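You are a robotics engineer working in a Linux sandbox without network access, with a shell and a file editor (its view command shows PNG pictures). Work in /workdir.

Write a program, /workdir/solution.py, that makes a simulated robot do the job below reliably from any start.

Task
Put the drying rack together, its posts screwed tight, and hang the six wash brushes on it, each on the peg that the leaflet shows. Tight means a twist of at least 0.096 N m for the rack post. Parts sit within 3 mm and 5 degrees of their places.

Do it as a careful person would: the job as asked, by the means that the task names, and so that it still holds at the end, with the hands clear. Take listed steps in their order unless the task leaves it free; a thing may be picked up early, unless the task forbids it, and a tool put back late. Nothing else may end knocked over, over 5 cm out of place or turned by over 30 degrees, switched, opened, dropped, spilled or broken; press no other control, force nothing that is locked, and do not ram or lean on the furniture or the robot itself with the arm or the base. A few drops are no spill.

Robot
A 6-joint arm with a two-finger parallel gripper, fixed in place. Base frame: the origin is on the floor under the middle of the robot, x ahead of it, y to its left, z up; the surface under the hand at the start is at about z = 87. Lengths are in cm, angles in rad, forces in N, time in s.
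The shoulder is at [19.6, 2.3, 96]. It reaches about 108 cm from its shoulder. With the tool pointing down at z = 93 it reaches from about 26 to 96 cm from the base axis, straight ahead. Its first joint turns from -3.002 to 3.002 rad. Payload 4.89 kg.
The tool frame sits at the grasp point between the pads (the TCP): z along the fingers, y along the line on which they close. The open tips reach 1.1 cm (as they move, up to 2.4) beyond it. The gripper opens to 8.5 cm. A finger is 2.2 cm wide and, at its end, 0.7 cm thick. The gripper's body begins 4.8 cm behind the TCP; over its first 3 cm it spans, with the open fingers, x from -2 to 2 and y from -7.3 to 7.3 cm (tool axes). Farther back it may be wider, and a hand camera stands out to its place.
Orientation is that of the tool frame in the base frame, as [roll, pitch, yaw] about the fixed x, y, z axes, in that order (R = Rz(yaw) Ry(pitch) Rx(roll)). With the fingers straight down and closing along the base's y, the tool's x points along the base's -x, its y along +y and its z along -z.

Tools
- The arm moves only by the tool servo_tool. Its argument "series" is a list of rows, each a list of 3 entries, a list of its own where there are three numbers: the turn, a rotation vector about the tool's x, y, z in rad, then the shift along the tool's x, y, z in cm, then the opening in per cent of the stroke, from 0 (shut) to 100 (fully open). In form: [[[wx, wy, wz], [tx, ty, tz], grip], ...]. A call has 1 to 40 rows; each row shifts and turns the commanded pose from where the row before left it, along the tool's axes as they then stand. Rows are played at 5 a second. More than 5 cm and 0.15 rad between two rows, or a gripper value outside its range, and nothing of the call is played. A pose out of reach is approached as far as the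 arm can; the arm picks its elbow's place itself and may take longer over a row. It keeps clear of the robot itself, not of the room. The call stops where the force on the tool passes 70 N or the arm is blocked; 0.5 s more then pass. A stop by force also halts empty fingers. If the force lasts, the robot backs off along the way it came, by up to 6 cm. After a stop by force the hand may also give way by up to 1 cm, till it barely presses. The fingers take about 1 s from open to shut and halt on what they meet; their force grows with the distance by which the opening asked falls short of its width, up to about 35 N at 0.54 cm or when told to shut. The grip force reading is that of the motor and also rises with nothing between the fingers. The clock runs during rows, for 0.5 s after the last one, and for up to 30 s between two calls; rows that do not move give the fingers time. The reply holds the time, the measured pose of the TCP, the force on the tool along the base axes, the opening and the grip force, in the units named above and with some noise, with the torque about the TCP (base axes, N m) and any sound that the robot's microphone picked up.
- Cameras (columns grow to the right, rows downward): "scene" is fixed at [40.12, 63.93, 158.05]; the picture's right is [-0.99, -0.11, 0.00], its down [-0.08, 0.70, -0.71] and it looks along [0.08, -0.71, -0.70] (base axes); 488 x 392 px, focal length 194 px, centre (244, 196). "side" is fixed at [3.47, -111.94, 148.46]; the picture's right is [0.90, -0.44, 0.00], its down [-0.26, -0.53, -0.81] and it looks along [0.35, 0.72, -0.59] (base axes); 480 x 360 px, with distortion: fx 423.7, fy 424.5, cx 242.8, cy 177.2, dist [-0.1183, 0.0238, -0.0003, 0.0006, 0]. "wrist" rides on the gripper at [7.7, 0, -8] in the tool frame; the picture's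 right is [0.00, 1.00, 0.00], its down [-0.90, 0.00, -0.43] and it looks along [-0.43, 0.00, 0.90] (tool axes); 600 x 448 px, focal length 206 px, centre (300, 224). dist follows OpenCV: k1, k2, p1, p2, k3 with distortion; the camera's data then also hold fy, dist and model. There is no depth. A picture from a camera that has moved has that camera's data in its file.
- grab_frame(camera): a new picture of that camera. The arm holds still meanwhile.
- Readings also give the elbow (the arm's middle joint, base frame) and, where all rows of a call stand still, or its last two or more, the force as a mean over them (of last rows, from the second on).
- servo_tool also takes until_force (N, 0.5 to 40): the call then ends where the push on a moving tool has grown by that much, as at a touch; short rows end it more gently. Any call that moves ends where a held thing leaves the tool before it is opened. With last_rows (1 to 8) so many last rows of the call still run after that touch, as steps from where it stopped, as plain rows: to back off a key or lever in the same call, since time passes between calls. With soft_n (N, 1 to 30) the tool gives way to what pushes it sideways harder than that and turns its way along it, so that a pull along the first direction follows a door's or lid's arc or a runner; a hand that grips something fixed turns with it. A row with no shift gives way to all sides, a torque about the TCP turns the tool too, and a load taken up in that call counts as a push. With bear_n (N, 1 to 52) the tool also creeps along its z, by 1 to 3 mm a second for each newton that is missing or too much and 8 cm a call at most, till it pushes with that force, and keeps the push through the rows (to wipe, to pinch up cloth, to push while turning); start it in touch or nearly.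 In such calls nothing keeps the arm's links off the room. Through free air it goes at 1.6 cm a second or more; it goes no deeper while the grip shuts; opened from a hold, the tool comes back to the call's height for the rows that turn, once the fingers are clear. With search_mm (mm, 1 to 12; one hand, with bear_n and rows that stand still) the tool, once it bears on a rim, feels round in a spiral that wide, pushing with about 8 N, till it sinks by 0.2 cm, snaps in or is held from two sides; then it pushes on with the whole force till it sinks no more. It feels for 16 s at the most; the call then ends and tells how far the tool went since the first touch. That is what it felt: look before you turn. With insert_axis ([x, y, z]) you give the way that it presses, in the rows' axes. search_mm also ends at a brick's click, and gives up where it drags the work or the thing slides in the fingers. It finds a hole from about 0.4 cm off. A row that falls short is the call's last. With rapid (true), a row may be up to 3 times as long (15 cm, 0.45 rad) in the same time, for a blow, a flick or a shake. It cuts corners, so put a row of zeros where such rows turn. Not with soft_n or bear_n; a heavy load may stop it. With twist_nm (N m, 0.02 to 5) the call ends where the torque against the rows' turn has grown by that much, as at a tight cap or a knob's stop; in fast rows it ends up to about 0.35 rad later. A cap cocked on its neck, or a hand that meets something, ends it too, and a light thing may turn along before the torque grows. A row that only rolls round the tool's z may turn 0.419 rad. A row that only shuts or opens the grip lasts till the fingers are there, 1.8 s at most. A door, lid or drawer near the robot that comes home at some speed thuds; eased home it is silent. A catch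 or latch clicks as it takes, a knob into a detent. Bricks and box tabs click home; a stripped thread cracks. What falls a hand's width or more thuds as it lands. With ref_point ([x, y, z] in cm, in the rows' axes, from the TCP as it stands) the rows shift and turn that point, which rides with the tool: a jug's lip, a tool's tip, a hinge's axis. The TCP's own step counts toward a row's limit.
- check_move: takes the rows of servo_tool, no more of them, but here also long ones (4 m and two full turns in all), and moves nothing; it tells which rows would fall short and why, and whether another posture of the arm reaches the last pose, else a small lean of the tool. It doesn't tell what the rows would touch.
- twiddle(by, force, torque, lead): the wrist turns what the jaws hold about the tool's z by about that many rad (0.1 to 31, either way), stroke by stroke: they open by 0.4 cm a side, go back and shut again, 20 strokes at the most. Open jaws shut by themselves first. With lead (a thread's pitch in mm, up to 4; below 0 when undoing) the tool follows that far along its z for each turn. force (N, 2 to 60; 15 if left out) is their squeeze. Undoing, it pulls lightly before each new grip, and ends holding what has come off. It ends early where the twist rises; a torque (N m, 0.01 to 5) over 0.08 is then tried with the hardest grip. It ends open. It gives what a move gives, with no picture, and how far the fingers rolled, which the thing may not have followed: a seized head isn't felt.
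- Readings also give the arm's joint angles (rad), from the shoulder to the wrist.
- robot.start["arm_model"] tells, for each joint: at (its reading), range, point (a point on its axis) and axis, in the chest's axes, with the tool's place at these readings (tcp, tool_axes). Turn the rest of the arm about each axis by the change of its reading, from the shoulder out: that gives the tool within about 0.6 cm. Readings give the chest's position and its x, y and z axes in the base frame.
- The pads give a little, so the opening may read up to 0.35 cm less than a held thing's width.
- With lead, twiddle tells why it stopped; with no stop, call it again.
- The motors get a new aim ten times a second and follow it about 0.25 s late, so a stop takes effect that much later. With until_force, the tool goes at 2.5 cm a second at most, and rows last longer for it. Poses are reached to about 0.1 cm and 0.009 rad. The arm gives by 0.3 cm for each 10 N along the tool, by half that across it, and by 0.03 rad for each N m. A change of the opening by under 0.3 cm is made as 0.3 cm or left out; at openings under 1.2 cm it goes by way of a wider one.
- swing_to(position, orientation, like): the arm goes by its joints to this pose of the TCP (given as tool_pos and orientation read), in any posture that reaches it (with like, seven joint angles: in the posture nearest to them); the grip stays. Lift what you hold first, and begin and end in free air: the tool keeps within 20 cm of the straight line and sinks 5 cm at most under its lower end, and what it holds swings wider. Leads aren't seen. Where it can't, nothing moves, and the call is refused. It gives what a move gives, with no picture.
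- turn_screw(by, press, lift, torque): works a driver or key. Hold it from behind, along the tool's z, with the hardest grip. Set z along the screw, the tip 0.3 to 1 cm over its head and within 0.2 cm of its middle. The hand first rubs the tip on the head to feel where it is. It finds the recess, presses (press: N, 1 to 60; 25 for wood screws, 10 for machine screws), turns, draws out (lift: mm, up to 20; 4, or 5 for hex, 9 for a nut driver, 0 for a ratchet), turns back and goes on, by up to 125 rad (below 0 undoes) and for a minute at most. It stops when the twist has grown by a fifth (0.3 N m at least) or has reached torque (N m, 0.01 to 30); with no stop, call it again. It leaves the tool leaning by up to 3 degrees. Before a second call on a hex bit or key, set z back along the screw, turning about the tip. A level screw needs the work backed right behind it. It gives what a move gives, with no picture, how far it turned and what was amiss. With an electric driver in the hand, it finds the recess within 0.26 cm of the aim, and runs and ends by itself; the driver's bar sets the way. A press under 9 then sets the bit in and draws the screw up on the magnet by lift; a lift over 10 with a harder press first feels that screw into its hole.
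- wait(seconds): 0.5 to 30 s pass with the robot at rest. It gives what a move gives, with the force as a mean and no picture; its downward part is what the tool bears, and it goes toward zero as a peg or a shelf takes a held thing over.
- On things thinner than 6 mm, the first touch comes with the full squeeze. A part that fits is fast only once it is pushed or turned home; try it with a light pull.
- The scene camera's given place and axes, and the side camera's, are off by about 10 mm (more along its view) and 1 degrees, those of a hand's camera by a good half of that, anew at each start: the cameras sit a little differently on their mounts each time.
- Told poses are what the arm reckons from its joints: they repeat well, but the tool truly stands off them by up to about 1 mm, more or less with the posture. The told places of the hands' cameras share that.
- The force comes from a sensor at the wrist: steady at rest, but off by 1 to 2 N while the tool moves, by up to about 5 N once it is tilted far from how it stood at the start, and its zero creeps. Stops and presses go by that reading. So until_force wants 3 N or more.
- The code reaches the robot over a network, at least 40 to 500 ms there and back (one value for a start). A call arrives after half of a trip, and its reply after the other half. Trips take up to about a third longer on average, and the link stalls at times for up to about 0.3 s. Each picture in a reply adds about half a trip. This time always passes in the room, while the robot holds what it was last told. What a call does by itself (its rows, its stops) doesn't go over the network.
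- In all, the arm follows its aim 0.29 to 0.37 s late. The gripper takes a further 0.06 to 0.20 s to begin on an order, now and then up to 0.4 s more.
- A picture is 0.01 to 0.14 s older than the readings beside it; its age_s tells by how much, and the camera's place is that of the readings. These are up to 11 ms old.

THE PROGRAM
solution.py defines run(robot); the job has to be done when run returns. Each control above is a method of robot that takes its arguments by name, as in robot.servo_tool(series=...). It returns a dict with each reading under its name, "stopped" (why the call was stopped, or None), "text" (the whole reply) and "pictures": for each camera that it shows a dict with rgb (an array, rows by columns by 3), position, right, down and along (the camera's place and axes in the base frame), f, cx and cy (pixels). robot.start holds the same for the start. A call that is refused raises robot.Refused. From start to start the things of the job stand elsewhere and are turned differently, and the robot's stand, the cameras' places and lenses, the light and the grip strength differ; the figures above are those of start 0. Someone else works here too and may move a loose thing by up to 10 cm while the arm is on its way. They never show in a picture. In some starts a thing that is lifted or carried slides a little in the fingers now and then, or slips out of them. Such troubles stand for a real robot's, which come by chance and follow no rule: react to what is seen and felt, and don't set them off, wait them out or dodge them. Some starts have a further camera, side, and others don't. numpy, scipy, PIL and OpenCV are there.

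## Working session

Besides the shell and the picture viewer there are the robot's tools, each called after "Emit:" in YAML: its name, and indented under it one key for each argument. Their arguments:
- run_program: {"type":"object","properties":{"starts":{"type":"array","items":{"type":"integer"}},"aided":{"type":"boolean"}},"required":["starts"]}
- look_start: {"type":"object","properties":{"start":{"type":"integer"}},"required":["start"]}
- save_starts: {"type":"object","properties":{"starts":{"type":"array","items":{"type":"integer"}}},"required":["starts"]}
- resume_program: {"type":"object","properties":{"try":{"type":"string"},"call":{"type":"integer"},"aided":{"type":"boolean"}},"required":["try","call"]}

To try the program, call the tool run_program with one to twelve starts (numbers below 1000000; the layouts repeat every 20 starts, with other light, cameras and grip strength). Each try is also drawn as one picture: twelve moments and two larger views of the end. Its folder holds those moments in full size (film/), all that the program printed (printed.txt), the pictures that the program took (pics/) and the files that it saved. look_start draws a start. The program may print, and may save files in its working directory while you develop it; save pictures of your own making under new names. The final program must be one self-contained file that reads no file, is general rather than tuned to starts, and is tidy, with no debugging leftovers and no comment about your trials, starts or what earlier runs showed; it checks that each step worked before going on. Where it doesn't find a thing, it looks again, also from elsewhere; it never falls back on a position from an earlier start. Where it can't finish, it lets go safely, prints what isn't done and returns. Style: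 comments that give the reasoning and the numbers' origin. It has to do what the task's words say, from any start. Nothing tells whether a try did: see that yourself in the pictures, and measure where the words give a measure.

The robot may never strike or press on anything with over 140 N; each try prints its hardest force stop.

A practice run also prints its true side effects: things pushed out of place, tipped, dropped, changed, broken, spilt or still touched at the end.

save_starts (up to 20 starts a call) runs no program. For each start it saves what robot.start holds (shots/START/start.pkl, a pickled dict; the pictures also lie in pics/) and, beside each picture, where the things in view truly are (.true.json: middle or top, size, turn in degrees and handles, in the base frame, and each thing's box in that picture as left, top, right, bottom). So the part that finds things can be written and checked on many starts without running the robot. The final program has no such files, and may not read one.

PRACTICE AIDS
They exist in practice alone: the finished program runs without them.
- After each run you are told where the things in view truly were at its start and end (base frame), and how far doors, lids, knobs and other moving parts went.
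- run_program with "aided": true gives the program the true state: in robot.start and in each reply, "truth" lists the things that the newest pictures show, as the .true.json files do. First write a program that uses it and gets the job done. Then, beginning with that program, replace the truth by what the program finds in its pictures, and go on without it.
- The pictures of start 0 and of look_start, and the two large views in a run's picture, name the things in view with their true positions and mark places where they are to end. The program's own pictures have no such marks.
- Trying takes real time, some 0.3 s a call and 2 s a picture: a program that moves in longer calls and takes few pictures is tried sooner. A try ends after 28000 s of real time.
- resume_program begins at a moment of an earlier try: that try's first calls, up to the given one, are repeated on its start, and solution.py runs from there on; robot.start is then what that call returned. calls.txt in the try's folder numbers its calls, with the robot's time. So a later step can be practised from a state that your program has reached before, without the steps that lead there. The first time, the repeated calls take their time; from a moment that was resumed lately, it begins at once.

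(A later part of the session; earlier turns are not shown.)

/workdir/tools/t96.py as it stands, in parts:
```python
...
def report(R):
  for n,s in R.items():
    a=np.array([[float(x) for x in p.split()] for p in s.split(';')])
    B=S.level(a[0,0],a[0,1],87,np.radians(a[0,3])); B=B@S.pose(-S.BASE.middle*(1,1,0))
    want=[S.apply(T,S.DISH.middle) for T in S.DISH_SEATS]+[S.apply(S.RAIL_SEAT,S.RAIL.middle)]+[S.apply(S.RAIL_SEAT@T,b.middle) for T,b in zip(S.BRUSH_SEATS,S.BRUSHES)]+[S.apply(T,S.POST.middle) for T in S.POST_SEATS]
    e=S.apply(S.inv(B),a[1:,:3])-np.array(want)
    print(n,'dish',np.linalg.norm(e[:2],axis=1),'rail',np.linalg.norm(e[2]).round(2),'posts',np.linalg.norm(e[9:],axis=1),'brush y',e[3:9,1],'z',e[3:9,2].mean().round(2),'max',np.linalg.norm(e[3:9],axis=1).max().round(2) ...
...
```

Emit:
run_program:
  starts: [657,677,697,717,737,757,609,612]

```text
start 657: the program ran to its end; ended at 787 s after 290 calls; force stops 0; side effects: none; picture: runs/097_start657/film.png
truly, at the start (base frame, cm): drying rack base middle [27.0, -67.8, 88.6], turned -144.0 degrees; drip dish middle [27.0, -51.7, 87.8], turned -129.0 degrees; drip dish middle [14.3, -63.9, 87.8], turned -136.0 degrees; peg rail middle [15.1, -50.1, 87.8], turned -140.0 degrees; red wash brush middle [38.8, -36.7, 88.5], turned -133.0 degrees; yellow wash brush middle [47.3, -27.8, 88.5], turned -133.0 degrees; green wash brush middle [33.5, -43.0, 88.5], turned -133.0 degrees; blue wash brush middle [44.8, -31.0, 88.5], turned -133.0 degrees; white wash brush middle [36.6, -40.2, 88.5], turned -133.0 degrees; black wash brush middle [42.3, -34.3, 88.5], turned -133.0 degrees; rack post middle [47.9, -46.6, 97.6], turned -122.0 degrees; rack post middle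 [44.5, -52.0, 97.6], turned -122.0 degrees
truly, at the end (base frame, cm): drying rack base middle [27.0, -67.9, 88.6], turned -144.0 degrees; drip dish middle [30.8, -63.1, 89.1], turned -144.0 degrees; drip dish middle [21.3, -69.9, 89.1], turned -145.0 degrees; peg rail middle [27.6, -68.6, 106.6], turned -144.0 degrees; red wash brush middle [34.5, -61.9, 99.6], turned -143.0 degrees; yellow wash brush middle [31.6, -64.4, 99.8], turned -144.0 degrees; green wash brush middle [28.4, -66.6, 100.0], turned -144.0 degrees; blue wash brush middle [25.4, -68.7, 100.2], turned -144.0 degrees; white wash brush middle [22.3, -71.0, 100.4], turned -145.0 degrees; black wash brush middle [19.1, -73.1, 100.6], turned -145.0 degrees; rack post middle [34.7, -65.5, 98.4], turned 6.0 degrees; rack post middle [22.3, -74.3, 98.4], turned 6.0 degrees; drying rack leaflet middle [43.7, -78.4, 100.3], turned -134.0 degrees; post holder middle [46.2, -49.2, 88.1], turned -121.0 degrees; dropper middle [8.5, -76.4, 87.7], turned 155.0 degrees; lid middle [62.2, -53.7, 103.7], turned 135.0 degrees
truly, parts that move: art cupboard drawer slides from 0 (shut) to 445 (open) mm: 0 at the start, 0 to 0 on the way, 0 at the end
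white brush: it slipped out of the fingers
The rack is built, and the brushes hang on it.

start 677: the program ran to its end; ended at 816 s after 262 calls; force stops 0; side effects: none; picture: runs/097_start677/film.png
truly, at the start (base frame, cm): drying rack base middle [27.0, -67.8, 88.6], turned -144.0 degrees; drip dish middle [27.0, -51.7, 87.8], turned -129.0 degrees; drip dish middle [14.3, -63.9, 87.8], turned -136.0 degrees; peg rail middle [15.1, -50.1, 87.8], turned -140.0 degrees; red wash brush middle [38.8, -36.7, 88.5], turned -133.0 degrees; yellow wash brush middle [47.3, -27.8, 88.5], turned -133.0 degrees; green wash brush middle [33.5, -43.0, 88.5], turned -133.0 degrees; blue wash brush middle [44.8, -31.0, 88.5], turned -133.0 degrees; white wash brush middle [36.6, -40.2, 88.5], turned -133.0 degrees; black wash brush middle [42.3, -34.3, 88.5], turned -133.0 degrees; rack post middle [47.9, -46.6, 97.6], turned -122.0 degrees; rack post middle [44.5, -52.0, 97.6], turned -122.0 degrees; brush rest middle [41.1, -36.0, 87.6], turned -133.0 degrees; post holder middle [46.2, -49.3, 88.1], turned -122.0 degrees; lid middle [62.2, -53.7, 103.7], turned 135.0 degrees
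truly, at the end (base frame, cm): drying rack base middle [27.1, -67.9, 88.6], turned -144.0 degrees; drip dish middle [30.8, -63.1, 89.1], turned -144.0 degrees; drip dish middle [21.4, -70.0, 89.1], turned -144.0 degrees; peg rail middle [27.6, -68.6, 106.6], turned -144.0 degrees; red wash brush middle [34.5, -61.8, 99.6], turned -145.0 degrees; yellow wash brush middle [31.6, -64.3, 99.8], turned -143.0 degrees; green wash brush middle [28.5, -66.4, 100.0], turned -143.0 degrees; blue wash brush middle [25.3, -68.6, 100.2], turned -144.0 degrees; white wash brush middle [22.3, -70.9, 100.4], turned -145.0 degrees; black wash brush middle [19.1, -73.3, 100.7], turned -144.0 degrees; rack post middle [34.7, -65.5, 98.4], turned 5.0 degrees; rack post middle [22.4, -74.4, 98.4], turned 8.0 degrees; drying rack leaflet middle [43.7, -78.4, 100.3], turned -134.0 degrees; dropper middle [8.5, -76.4, 87.7], turned 155.0 degrees; post holder middle [46.2, -49.3, 88.1], turned -122.0 degrees; lid middle [62.2, -53.7, 103.7], turned 135.0 degrees
truly, parts that move: art cupboard drawer slides from 0 (shut) to 445 (open) mm: 0 at the start, 0 to 0 on the way, 0 at the end
The rack is built, and the brushes hang on it.

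start 697: the program ran to its end; ended at 763 s after 276 calls; force stops 0; side effects: none; picture: runs/097_start697/film.png
truly, at the start (base frame, cm): drying rack base middle [27.0, -67.8, 88.6], turned -144.0 degrees; drip dish middle [27.0, -51.7, 87.8], turned -129.0 degrees; drip dish middle [14.3, -63.9, 87.8], turned -136.0 degrees; peg rail middle [15.1, -50.1, 87.8], turned -140.0 degrees; red wash brush middle [38.8, -36.7, 88.5], turned -133.0 degrees; yellow wash brush middle [47.3, -27.8, 88.5], turned -133.0 degrees; green wash brush middle [33.5, -43.0, 88.5], turned -133.0 degrees; blue wash brush middle [44.8, -31.0, 88.5], turned -133.0 degrees; white wash brush middle [36.6, -40.2, 88.5], turned -133.0 degrees; black wash brush middle [42.3, -34.3, 88.5], turned -133.0 degrees; rack post middle [47.9, -46.6, 97.6], turned -122.0 degrees; rack post middle [44.5, -52.0, 97.6], turned -122.0 degrees; saucer middle [-9.9, -91.9, 88.0], turned 135.0 degrees; dropper middle [8.5, -76.4, 87.7], turned 155.0 degrees; saucer middle [-21.9, -103.9, 88.0], turned 135.0 degrees; glue stick middle [8.5, -110.3, 91.8], turned 135.0 degrees
truly, at the end (base frame, cm): drying rack base middle [27.0, -67.8, 88.6], turned -144.0 degrees; drip dish middle [30.7, -63.0, 89.1], turned -144.0 degrees; drip dish middle [21.3, -69.9, 89.1], turned -144.0 degrees; peg rail middle [27.5, -68.5, 106.6], turned -144.0 degrees; red wash brush middle [34.5, -62.0, 99.6], turned -144.0 degrees; yellow wash brush middle [31.4, -64.1, 99.8], turned -144.0 degrees; green wash brush middle [28.4, -66.3, 100.0], turned -144.0 degrees; blue wash brush middle [25.2, -68.6, 100.2], turned -144.0 degrees; white wash brush middle [22.2, -71.0, 100.4], turned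 -144.0 degrees; black wash brush middle [19.1, -73.0, 100.6], turned -144.0 degrees; rack post middle [34.6, -65.3, 98.4], turned 8.0 degrees; rack post middle [22.3, -74.3, 98.4], turned 5.0 degrees; drying rack leaflet middle [43.7, -78.4, 100.3], turned -134.0 degrees; post holder middle [46.2, -49.3, 88.1], turned -122.0 degrees; dropper middle [8.5, -76.4, 87.7], turned 155.0 degrees; lid middle [62.2, -53.7, 103.7], turned 135.0 degrees
truly, parts that move: art cupboard drawer slides from 0 (shut) to 445 (open) mm: 0 at the start, 0 to 0 on the way, 0 at the end
The rack is built, and the brushes hang on it.

start 717: the program ran to its end; ended at 772 s after 260 calls; force stops 0; side effects: none; picture: runs/097_start717/film.png
truly, at the start (base frame, cm): drying rack base middle [27.0, -67.8, 88.6], turned -144.0 degrees; drip dish middle [27.0, -51.7, 87.8], turned -129.0 degrees; drip dish middle [14.3, -63.9, 87.8], turned -136.0 degrees; peg rail middle [15.1, -50.1, 87.8], turned -140.0 degrees; red wash brush middle [38.8, -36.7, 88.5], turned -133.0 degrees; yellow wash brush middle [47.3, -27.8, 88.5], turned -133.0 degrees; green wash brush middle [33.5, -43.0, 88.5], turned -133.0 degrees; blue wash brush middle [44.8, -31.0, 88.5], turned -133.0 degrees; white wash brush middle [36.6, -40.2, 88.5], turned -133.0 degrees; black wash brush middle [42.3, -34.3, 88.5], turned -133.0 degrees; rack post middle [47.9, -46.6, 97.6], turned -122.0 degrees; rack post middle [44.5, -52.0, 97.6], turned -122.0 degrees; lid middle [62.2, -53.7, 103.7], turned 135.0 degrees; brush rest middle [41.1, -36.0, 87.6], turned -133.0 degrees; post holder middle [46.2, -49.3, 88.1], turned -122.0 degrees; glass storage jar middle [62.2, -53.7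, 95.2], turned 135.0 degrees
truly, at the end (base frame, cm): drying rack base middle [27.1, -67.8, 88.6], turned -144.0 degrees; drip dish middle [30.8, -63.1, 89.1], turned -144.0 degrees; drip dish middle [21.4, -69.8, 89.1], turned -144.0 degrees; peg rail middle [27.6, -68.6, 106.6], turned -144.0 degrees; red wash brush middle [34.5, -61.9, 99.6], turned -144.0 degrees; yellow wash brush middle [31.6, -64.4, 99.8], turned -145.0 degrees; green wash brush middle [28.5, -66.6, 100.0], turned -144.0 degrees; blue wash brush middle [25.3, -68.8, 100.2], turned -144.0 degrees; white wash brush middle [22.4, -71.0, 100.4], turned -145.0 degrees; black wash brush middle [19.2, -73.2, 100.6], turned -145.0 degrees; rack post middle [34.7, -65.4, 98.4], turned 9.0 degrees; rack post middle [22.4, -74.3, 98.4], turned 3.0 degrees; drying rack leaflet middle [43.7, -78.4, 100.3], turned -134.0 degrees; dropper middle [8.5, -76.4, 87.7], turned 155.0 degrees; post holder middle [46.2, -49.3, 88.1], turned -122.0 degrees; lid middle [62.2, -53.7, 103.7], turned 135.0 degrees
truly, parts that move: art cupboard drawer slides from 0 (shut) to 445 (open) mm: 0 at the start, 0 to 0 on the way, 0 at the end
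The rack is built, and the brushes hang on it.

start 737: the program ran to its end; ended at 873 s after 315 calls; force stops 0; side effects: none; picture: runs/097_start737/film.png
truly, at the start (base frame, cm): drying rack base middle [27.0, -67.8, 88.6], turned -144.0 degrees; drip dish middle [27.0, -51.7, 87.8], turned -129.0 degrees; drip dish middle [14.3, -63.9, 87.8], turned -136.0 degrees; peg rail middle [15.1, -50.1, 87.8], turned -140.0 degrees; red wash brush middle [38.8, -36.7, 88.5], turned -133.0 degrees; yellow wash brush middle [47.3, -27.8, 88.5], turned -133.0 degrees; green wash brush middle [33.5, -43.0, 88.5], turned -133.0 degrees; blue wash brush middle [44.8, -31.0, 88.5], turned -133.0 degrees; white wash brush middle [36.6, -40.2, 88.5], turned -133.0 degrees; black wash brush middle [42.3, -34.3, 88.5], turned -133.0 degrees; rack post middle [47.9, -46.6, 97.6], turned -122.0 degrees; rack post middle [44.5, -52.0, 97.6], turned -122.0 degrees; lid middle [62.2, -53.7, 103.7], turned 135.0 degrees; brush rest middle [41.1, -36.0, 87.6], turned -133.0 degrees; post holder middle [46.2, -49.3, 88.1], turned -122.0 degrees; glass storage jar middle [62.2, -53.7, 95.2], turned 135.0 degrees
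truly, at the end (base frame, cm): drying rack base middle [27.0, -67.8, 88.6], turned -144.0 degrees; drip dish middle [30.8, -63.0, 89.1], turned -144.0 degrees; drip dish middle [21.3, -69.9, 89.1], turned -144.0 degrees; peg rail middle [27.5, -68.6, 106.6], turned -144.0 degrees; red wash brush middle [34.5, -61.9, 99.6], turned -144.0 degrees; yellow wash brush middle [31.5, -64.4, 99.8], turned -144.0 degrees; green wash brush middle [28.3, -66.4, 100.0], turned -144.0 degrees; blue wash brush middle [25.3, -68.7, 100.2], turned -144.0 degrees; white wash brush middle [22.2, -71.1, 100.4], turned -143.0 degrees; black wash brush middle [19.3, -73.2, 100.6], turned -145.0 degrees; rack post middle [34.7, -65.4, 98.4], turned 8.0 degrees; rack post middle [22.3, -74.3, 98.4], turned 8.0 degrees; drying rack leaflet middle [43.7, -78.4, 100.3], turned -134.0 degrees; post holder middle [46.2, -49.3, 88.1], turned -122.0 degrees; dropper middle [8.5, -76.4, 87.7], turned 155.0 degrees; brush rest middle [41.1, -36.0, 87.6], turned -133.0 degrees
truly, parts that move: art cupboard drawer slides from 0 (shut) to 445 (open) mm: 0 at the start, 0 to 0 on the way, 0 at the end
rail: the rail is not where it was
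rail: the rail is not seen in its place
The rack is built, and the brushes hang on it.

start 757: the program ran to its end; ended at 803 s after 299 calls; force stops 0; side effects: none; picture: runs/097_start757/film.png
truly, at the start (base frame, cm): drying rack base middle [27.0, -67.8, 88.6], turned -144.0 degrees; drip dish middle [27.0, -51.7, 87.8], turned -129.0 degrees; drip dish middle [14.3, -63.9, 87.8], turned -136.0 degrees; peg rail middle [15.1, -50.1, 87.8], turned -140.0 degrees; red wash brush middle [38.8, -36.7, 88.5], turned -133.0 degrees; yellow wash brush middle [47.3, -27.8, 88.5], turned -133.0 degrees; green wash brush middle [33.5, -43.0, 88.5], turned -133.0 degrees; blue wash brush middle [44.8, -31.0, 88.5], turned -133.0 degrees; white wash brush middle [36.6, -40.2, 88.5], turned -133.0 degrees; black wash brush middle [42.3, -34.3, 88.5], turned -133.0 degrees; rack post middle [47.9, -46.6, 97.6], turned -122.0 degrees; rack post middle [44.5, -52.0, 97.6], turned -122.0 degrees; brush rest middle [41.1, -36.0, 87.6], turned -133.0 degrees; lid middle [62.2, -53.7, 103.7], turned 135.0 degrees; post holder middle [46.2, -49.3, 88.1], turned -122.0 degrees; glass storage jar middle [62.2, -53.7, 95.2], turned 135.0 degrees
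truly, at the end (base frame, cm): drying rack base middle [27.0, -67.9, 88.6], turned -144.0 degrees; drip dish middle [30.6, -63.1, 89.1], turned -144.0 degrees; drip dish middle [21.2, -69.9, 89.1], turned -144.0 degrees; peg rail middle [27.5, -68.6, 106.6], turned -144.0 degrees; red wash brush middle [34.4, -61.8, 99.6], turned -143.0 degrees; yellow wash brush middle [31.4, -64.2, 99.8], turned -144.0 degrees; green wash brush middle [28.2, -66.3, 100.0], turned -144.0 degrees; blue wash brush middle [25.1, -68.5, 100.2], turned -144.0 degrees; white wash brush middle [22.2, -70.9, 100.4], turned -144.0 degrees; black wash brush middle [19.1, -73.0, 100.6], turned -144.0 degrees; rack post middle [34.6, -65.4, 98.4], turned 7.0 degrees; rack post middle [22.3, -74.4, 98.4], turned 7.0 degrees; drying rack leaflet middle [43.7, -78.4, 100.3], turned -134.0 degrees; dropper middle [8.5, -76.4, 87.7], turned 155.0 degrees; post holder middle [46.2, -49.3, 88.1], turned -122.0 degrees; lid middle [62.2, -53.7, 103.7], turned 135.0 degrees
truly, parts that move: art cupboard drawer slides from 0 (shut) to 445 (open) mm: 0 at the start, 0 to 0 on the way, 0 at the end
white brush: the white brush has to be taken another way
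The rack is built, and the brushes hang on it.

start 609: the program ran to its end; ended at 737 s after 265 calls; force stops 0; side effects: none; picture: runs/097_start609/film.png
truly, at the start (base frame, cm): drying rack base middle [35.3, -63.2, 88.6], turned -134.0 degrees; drip dish middle [34.9, -47.2, 87.8], turned -117.0 degrees; drip dish middle [24.7, -56.1, 87.8], turned -126.0 degrees; peg rail middle [21.4, -45.6, 87.8], turned -125.0 degrees; red wash brush middle [43.0, -30.0, 88.5], turned -134.0 degrees; yellow wash brush middle [51.6, -21.3, 88.5], turned -134.0 degrees; green wash brush middle [37.6, -36.2, 88.5], turned -134.0 degrees; blue wash brush middle [49.1, -24.5, 88.5], turned -134.0 degrees; white wash brush middle [40.7, -33.5, 88.5], turned -134.0 degrees; black wash brush middle [46.5, -27.7, 88.5], turned -134.0 degrees; rack post middle [51.1, -44.6, 97.6], turned -105.0 degrees; rack post middle [49.4, -50.8, 97.6], turned -105.0 degrees; dropper middle [15.6, -69.3, 87.7], turned 155.0 degrees; post holder middle [50.3, -47.7, 88.1], turned -105.0 degrees; drying rack leaflet middle [48.9, -73.9, 100.3], turned -134.0 degrees; brush rest middle [45.3, -29.4, 87.6], turned -134.0 degrees
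truly, at the end (base frame, cm): drying rack base middle [35.3, -63.2, 88.6], turned -134.0 degrees; drip dish middle [38.1, -57.9, 89.1], turned 46.0 degrees; drip dish middle [30.1, -66.2, 89.1], turned -134.0 degrees; peg rail middle [35.9, -63.8, 106.6], turned -134.0 degrees; red wash brush middle [41.6, -56.1, 99.6], turned -134.0 degrees; yellow wash brush middle [39.0, -58.9, 99.9], turned -134.0 degrees; green wash brush middle [36.4, -61.6, 100.0], turned -134.0 degrees; blue wash brush middle [33.8, -64.5, 100.2], turned -135.0 degrees; white wash brush middle [31.1, -67.1, 100.4], turned -135.0 degrees; black wash brush middle [28.4, -69.7, 100.6], turned -135.0 degrees; rack post middle [42.4, -59.5, 98.4], turned 32.0 degrees; rack post middle [31.8, -70.4, 98.4], turned 30.0 degrees; drying rack leaflet middle [48.9, -73.9, 100.3], turned -134.0 degrees; post holder middle [50.3, -47.7, 88.1], turned -105.0 degrees; dropper middle [15.6, -69.3, 87.7], turned 155.0 degrees; lid middle [69.3, -46.7, 103.7], turned 135.0 degrees
truly, parts that move: art cupboard drawer slides from 0 (shut) to 445 (open) mm: 0 at the start, 0 to 0 on the way, 0 at the end
left dish: the fingers met something 0.5 cm before the dish
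The rack is built, and the brushes hang on it.

start 612: the program ran to its end; ended at 907 s after 296 calls; force stops 0; side effects: none; picture: runs/097_start612/film.png
truly, at the start (base frame, cm): drying rack base middle [38.0, -68.4, 88.6], turned -137.0 degrees; drip dish middle [36.2, -53.5, 87.8], turned 28.0 degrees; drip dish middle [24.1, -65.8, 87.8], turned -129.0 degrees; peg rail middle [24.3, -48.7, 87.8], turned 56.0 degrees; red wash brush middle [46.8, -35.9, 88.5], turned -127.0 degrees; yellow wash brush middle [54.4, -26.2, 88.5], turned -127.0 degrees; green wash brush middle [42.2, -42.7, 88.5], turned -127.0 degrees; blue wash brush middle [52.2, -29.7, 88.5], turned -127.0 degrees; white wash brush middle [45.0, -39.7, 88.5], turned -127.0 degrees; black wash brush middle [50.1, -33.3, 88.5], turned -127.0 degrees; rack post middle [56.7, -46.0, 97.6], turned -109.0 degrees; rack post middle [54.6, -52.0, 97.6], turned -109.0 degrees; brush rest middle [49.0, -35.0, 87.6], turned -127.0 degrees; lid middle [69.3, -53.7, 103.7], turned 135.0 degrees; post holder middle [55.6, -49.0, 88.1], turned -109.0 degrees; glass storage jar middle [69.3, -53.7, 95.2], turned 135.0 degrees
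truly, at the end (base frame, cm): drying rack base middle [38.0, -68.4, 88.6], turned -137.0 degrees; drip dish middle [41.1, -63.3, 89.1], turned 43.0 degrees; drip dish middle [32.5, -71.1, 89.1], turned -137.0 degrees; peg rail middle [38.6, -69.0, 106.6], turned -137.0 degrees; red wash brush middle [44.6, -61.6, 99.6], turned -137.0 degrees; yellow wash brush middle [41.9, -64.2, 99.9], turned -137.0 degrees; green wash brush middle [39.1, -66.9, 100.0], turned -138.0 degrees; blue wash brush middle [36.3, -69.3, 100.2], turned -137.0 degrees; white wash brush middle [33.5, -72.0, 100.4], turned -138.0 degrees; black wash brush middle [30.7, -74.6, 100.6], turned -137.0 degrees; rack post middle [45.2, -65.1, 98.4], turned 24.0 degrees; rack post middle [34.1, -75.4, 98.4], turned 31.0 degrees; drying rack leaflet middle [50.0, -80.4, 100.3], turned -135.0 degrees; post holder middle [55.6, -49.0, 88.1], turned -109.0 degrees; lid middle [69.3, -53.7, 103.7], turned 135.0 degrees; dropper middle [15.6, -76.4, 87.7], turned 155.0 degrees
truly, parts that move: art cupboard drawer slides from 0 (shut) to 445 (open) mm: 0 at the start, 0 to 0 on the way, 0 at the end
rail: the rail is not where it was
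yellow brush: it slipped out of the fingers
The rack is built, and the brushes hang on it.
```

```bash
cd /workdir/tools && cat > t_097.py <<'E'
from t96 import report
R={
657:"27.0 -67.9 88.6 -144;30.8 -63.1 89.1 -144;21.3 -69.9 89.1 -145;27.6 -68.6 106.6 -144;34.5 -61.9 99.6 -143;31.6 -64.4 99.8 -144;28.4 -66.6 100.0 -144;25.4 -68.7 100.2 -144;22.3 -71.0 100.4 -145;19.1 -73.1 100.6 -145;34.7 -65.5 98.4 0;22.3 -74.3 98.4 0",
677:"27.1 -67.9 88.6 -144;30.8 -63.1 89.1 -144;21.4 -70.0 89.1 -144;27.6 -68.6 106.6 -144;34.5 -61.8 99.6 -145;31.6 -64.3 99.8 -143;28.5 -66.4 100.0 -143;25.3 -68.6 100.2 -144;22.3 -70.9 100.4 -145;19.1 -73.3 100.7 -144;34.7 -65.5 98.4 0;22.4 -74.4 98.4 0",
697:"27.0 -67.8 88.6 -144;30.7 -63.0 89.1 -144;21.3 -69.9 89.1 -144;27.5 -68.5 106.6 -144;34.5 -62.0 99.6 -144;31.4 -64.1 99.8 -144;28.4 -66.3 100.0 -144;25.2 -68.6 100.2 -144;22.2 -71.0 100.4 -144;19.1 -73.0 100.6 -144;34.6 -65.3 98.4 0;22.3 -74.3 98.4 0",
717:"27.1 -67.8 88.6 -144;30.8 -63.1 89.1 -144;21.4 -69.8 89.1 -144;27.6 -68.6 106.6 -144;34.5 -61.9 99.6 -144;31.6 -64.4 99.8 -145;28.5 -66.6 100.0 -144;25.3 -68.8 100.2 -144;22.4 -71.0 100.4 -145;19.2 -73.2 100.6 -145;34.7 -65.4 98.4 0;22.4 -74.3 98.4 0",
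737:"27.0 -67.8 88.6 -144;30.8 -63.0 89.1 -144;21.3 -69.9 89.1 -144;27.5 -68.6 106.6 -144;34.5 -61.9 99.6 -144;31.5 -64.4 99.8 -144;28.3 -66.4 100.0 -144;25.3 -68.7 100.2 -144;22.2 -71.1 100.4 -143;19.3 -73.2 100.6 -145;34.7 -65.4 98.4 0;22.3 -74.3 98.4 0",
757:"27.0 -67.9 88.6 -144;30.6 -63.1 89.1 -144;21.2 -69.9 89.1 -144;27.5 -68.6 106.6 -144;34.4 -61.8 99.6 -143;31.4 -64.2 99.8 -144;28.2 -66.3 100.0 -144;25.1 -68.5 100.2 -144;22.2 -70.9 100.4 -144;19.1 -73.0 100.6 -144;34.6 -65.4 98.4 0;22.3 -74.4 98.4 0",
609:"35.3 -63.2 88.6 -134;38.1 -57.9 89.1 46;30.1 -66.2 89.1 -134;35.9 -63.8 106.6 -134;41.6 -56.1 99.6 -134;39.0 -58.9 99.9 -134;36.4 -61.6 100.0 -134;33.8 -64.5 100.2 -135;31.1 -67.1 100.4 -135;28.4 -69.7 100.6 -135;42.4 -59.5 98.4 0;31.8 -70.4 98.4 0",
612:"38.0 -68.4 88.6 -137;41.1 -63.3 89.1 43;32.5 -71.1 89.1 -137;38.6 -69.0 106.6 -137;44.6 -61.6 99.6 -137;41.9 -64.2 99.9 -137;39.1 -66.9 100.0 -138;36.3 -69.3 100.2 -137;33.5 -72.0 100.4 -138;30.7 -74.6 100.6 -137;45.2 -65.1 98.4 0;34.1 -75.4 98.4 0"}
report(R)
E
python3 t_097.py
```

```text
657 dish [0.12 0.06] rail 0.1 posts [0.19 0.04] brush y [0.02 0.34 0.24 0.18 0.22 0.03] z -0.37 max 0.51 yaw 1.0
677 dish [0.05 0.08] rail 0.01 posts [0.13 0.1 ] brush y [-0.12  0.2   0.08 -0.02  0.08  0.14] z -0.35 max 0.43 yaw 1.0
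697 dish [0.05 0.08] rail 0.01 posts [0.05 0.1 ] brush y [0.19 0.06 0.08 0.06 0.24 0.03] z -0.37 max 0.44 yaw 0.0
717 dish [0.1  0.06] rail 0.11 posts [0.13 0.1 ] brush y [0.05 0.36 0.32 0.22 0.3  0.2 ] z -0.37 max 0.52 yaw 1.0
737 dish [0.12 0.08] rail 0.11 posts [0.19 0.1 ] brush y [0.11 0.36 0.1  0.2  0.32 0.31] z -0.37 max 0.52 yaw 1.0
757 dish [0.11 0.12] rail 0.01 posts [0.05 0.1 ] brush y [-0.12  0.06 -0.12 -0.16  0.08 -0.05] z -0.37 max 0.4 yaw 1.0
609 dish [0.07 0.07] rail 0.01 posts [0.14 0.08] brush y [0.07 0.14 0.15 0.29 0.16 0.02] z -0.35 max 0.48 yaw 1.0
612 dish [0.11 0.11] rail 0.03 posts [0.13 0.07] brush y [-0.    0.06  0.12 -0.03  0.03  0.03] z -0.35 max 0.4 yaw 1.0
```

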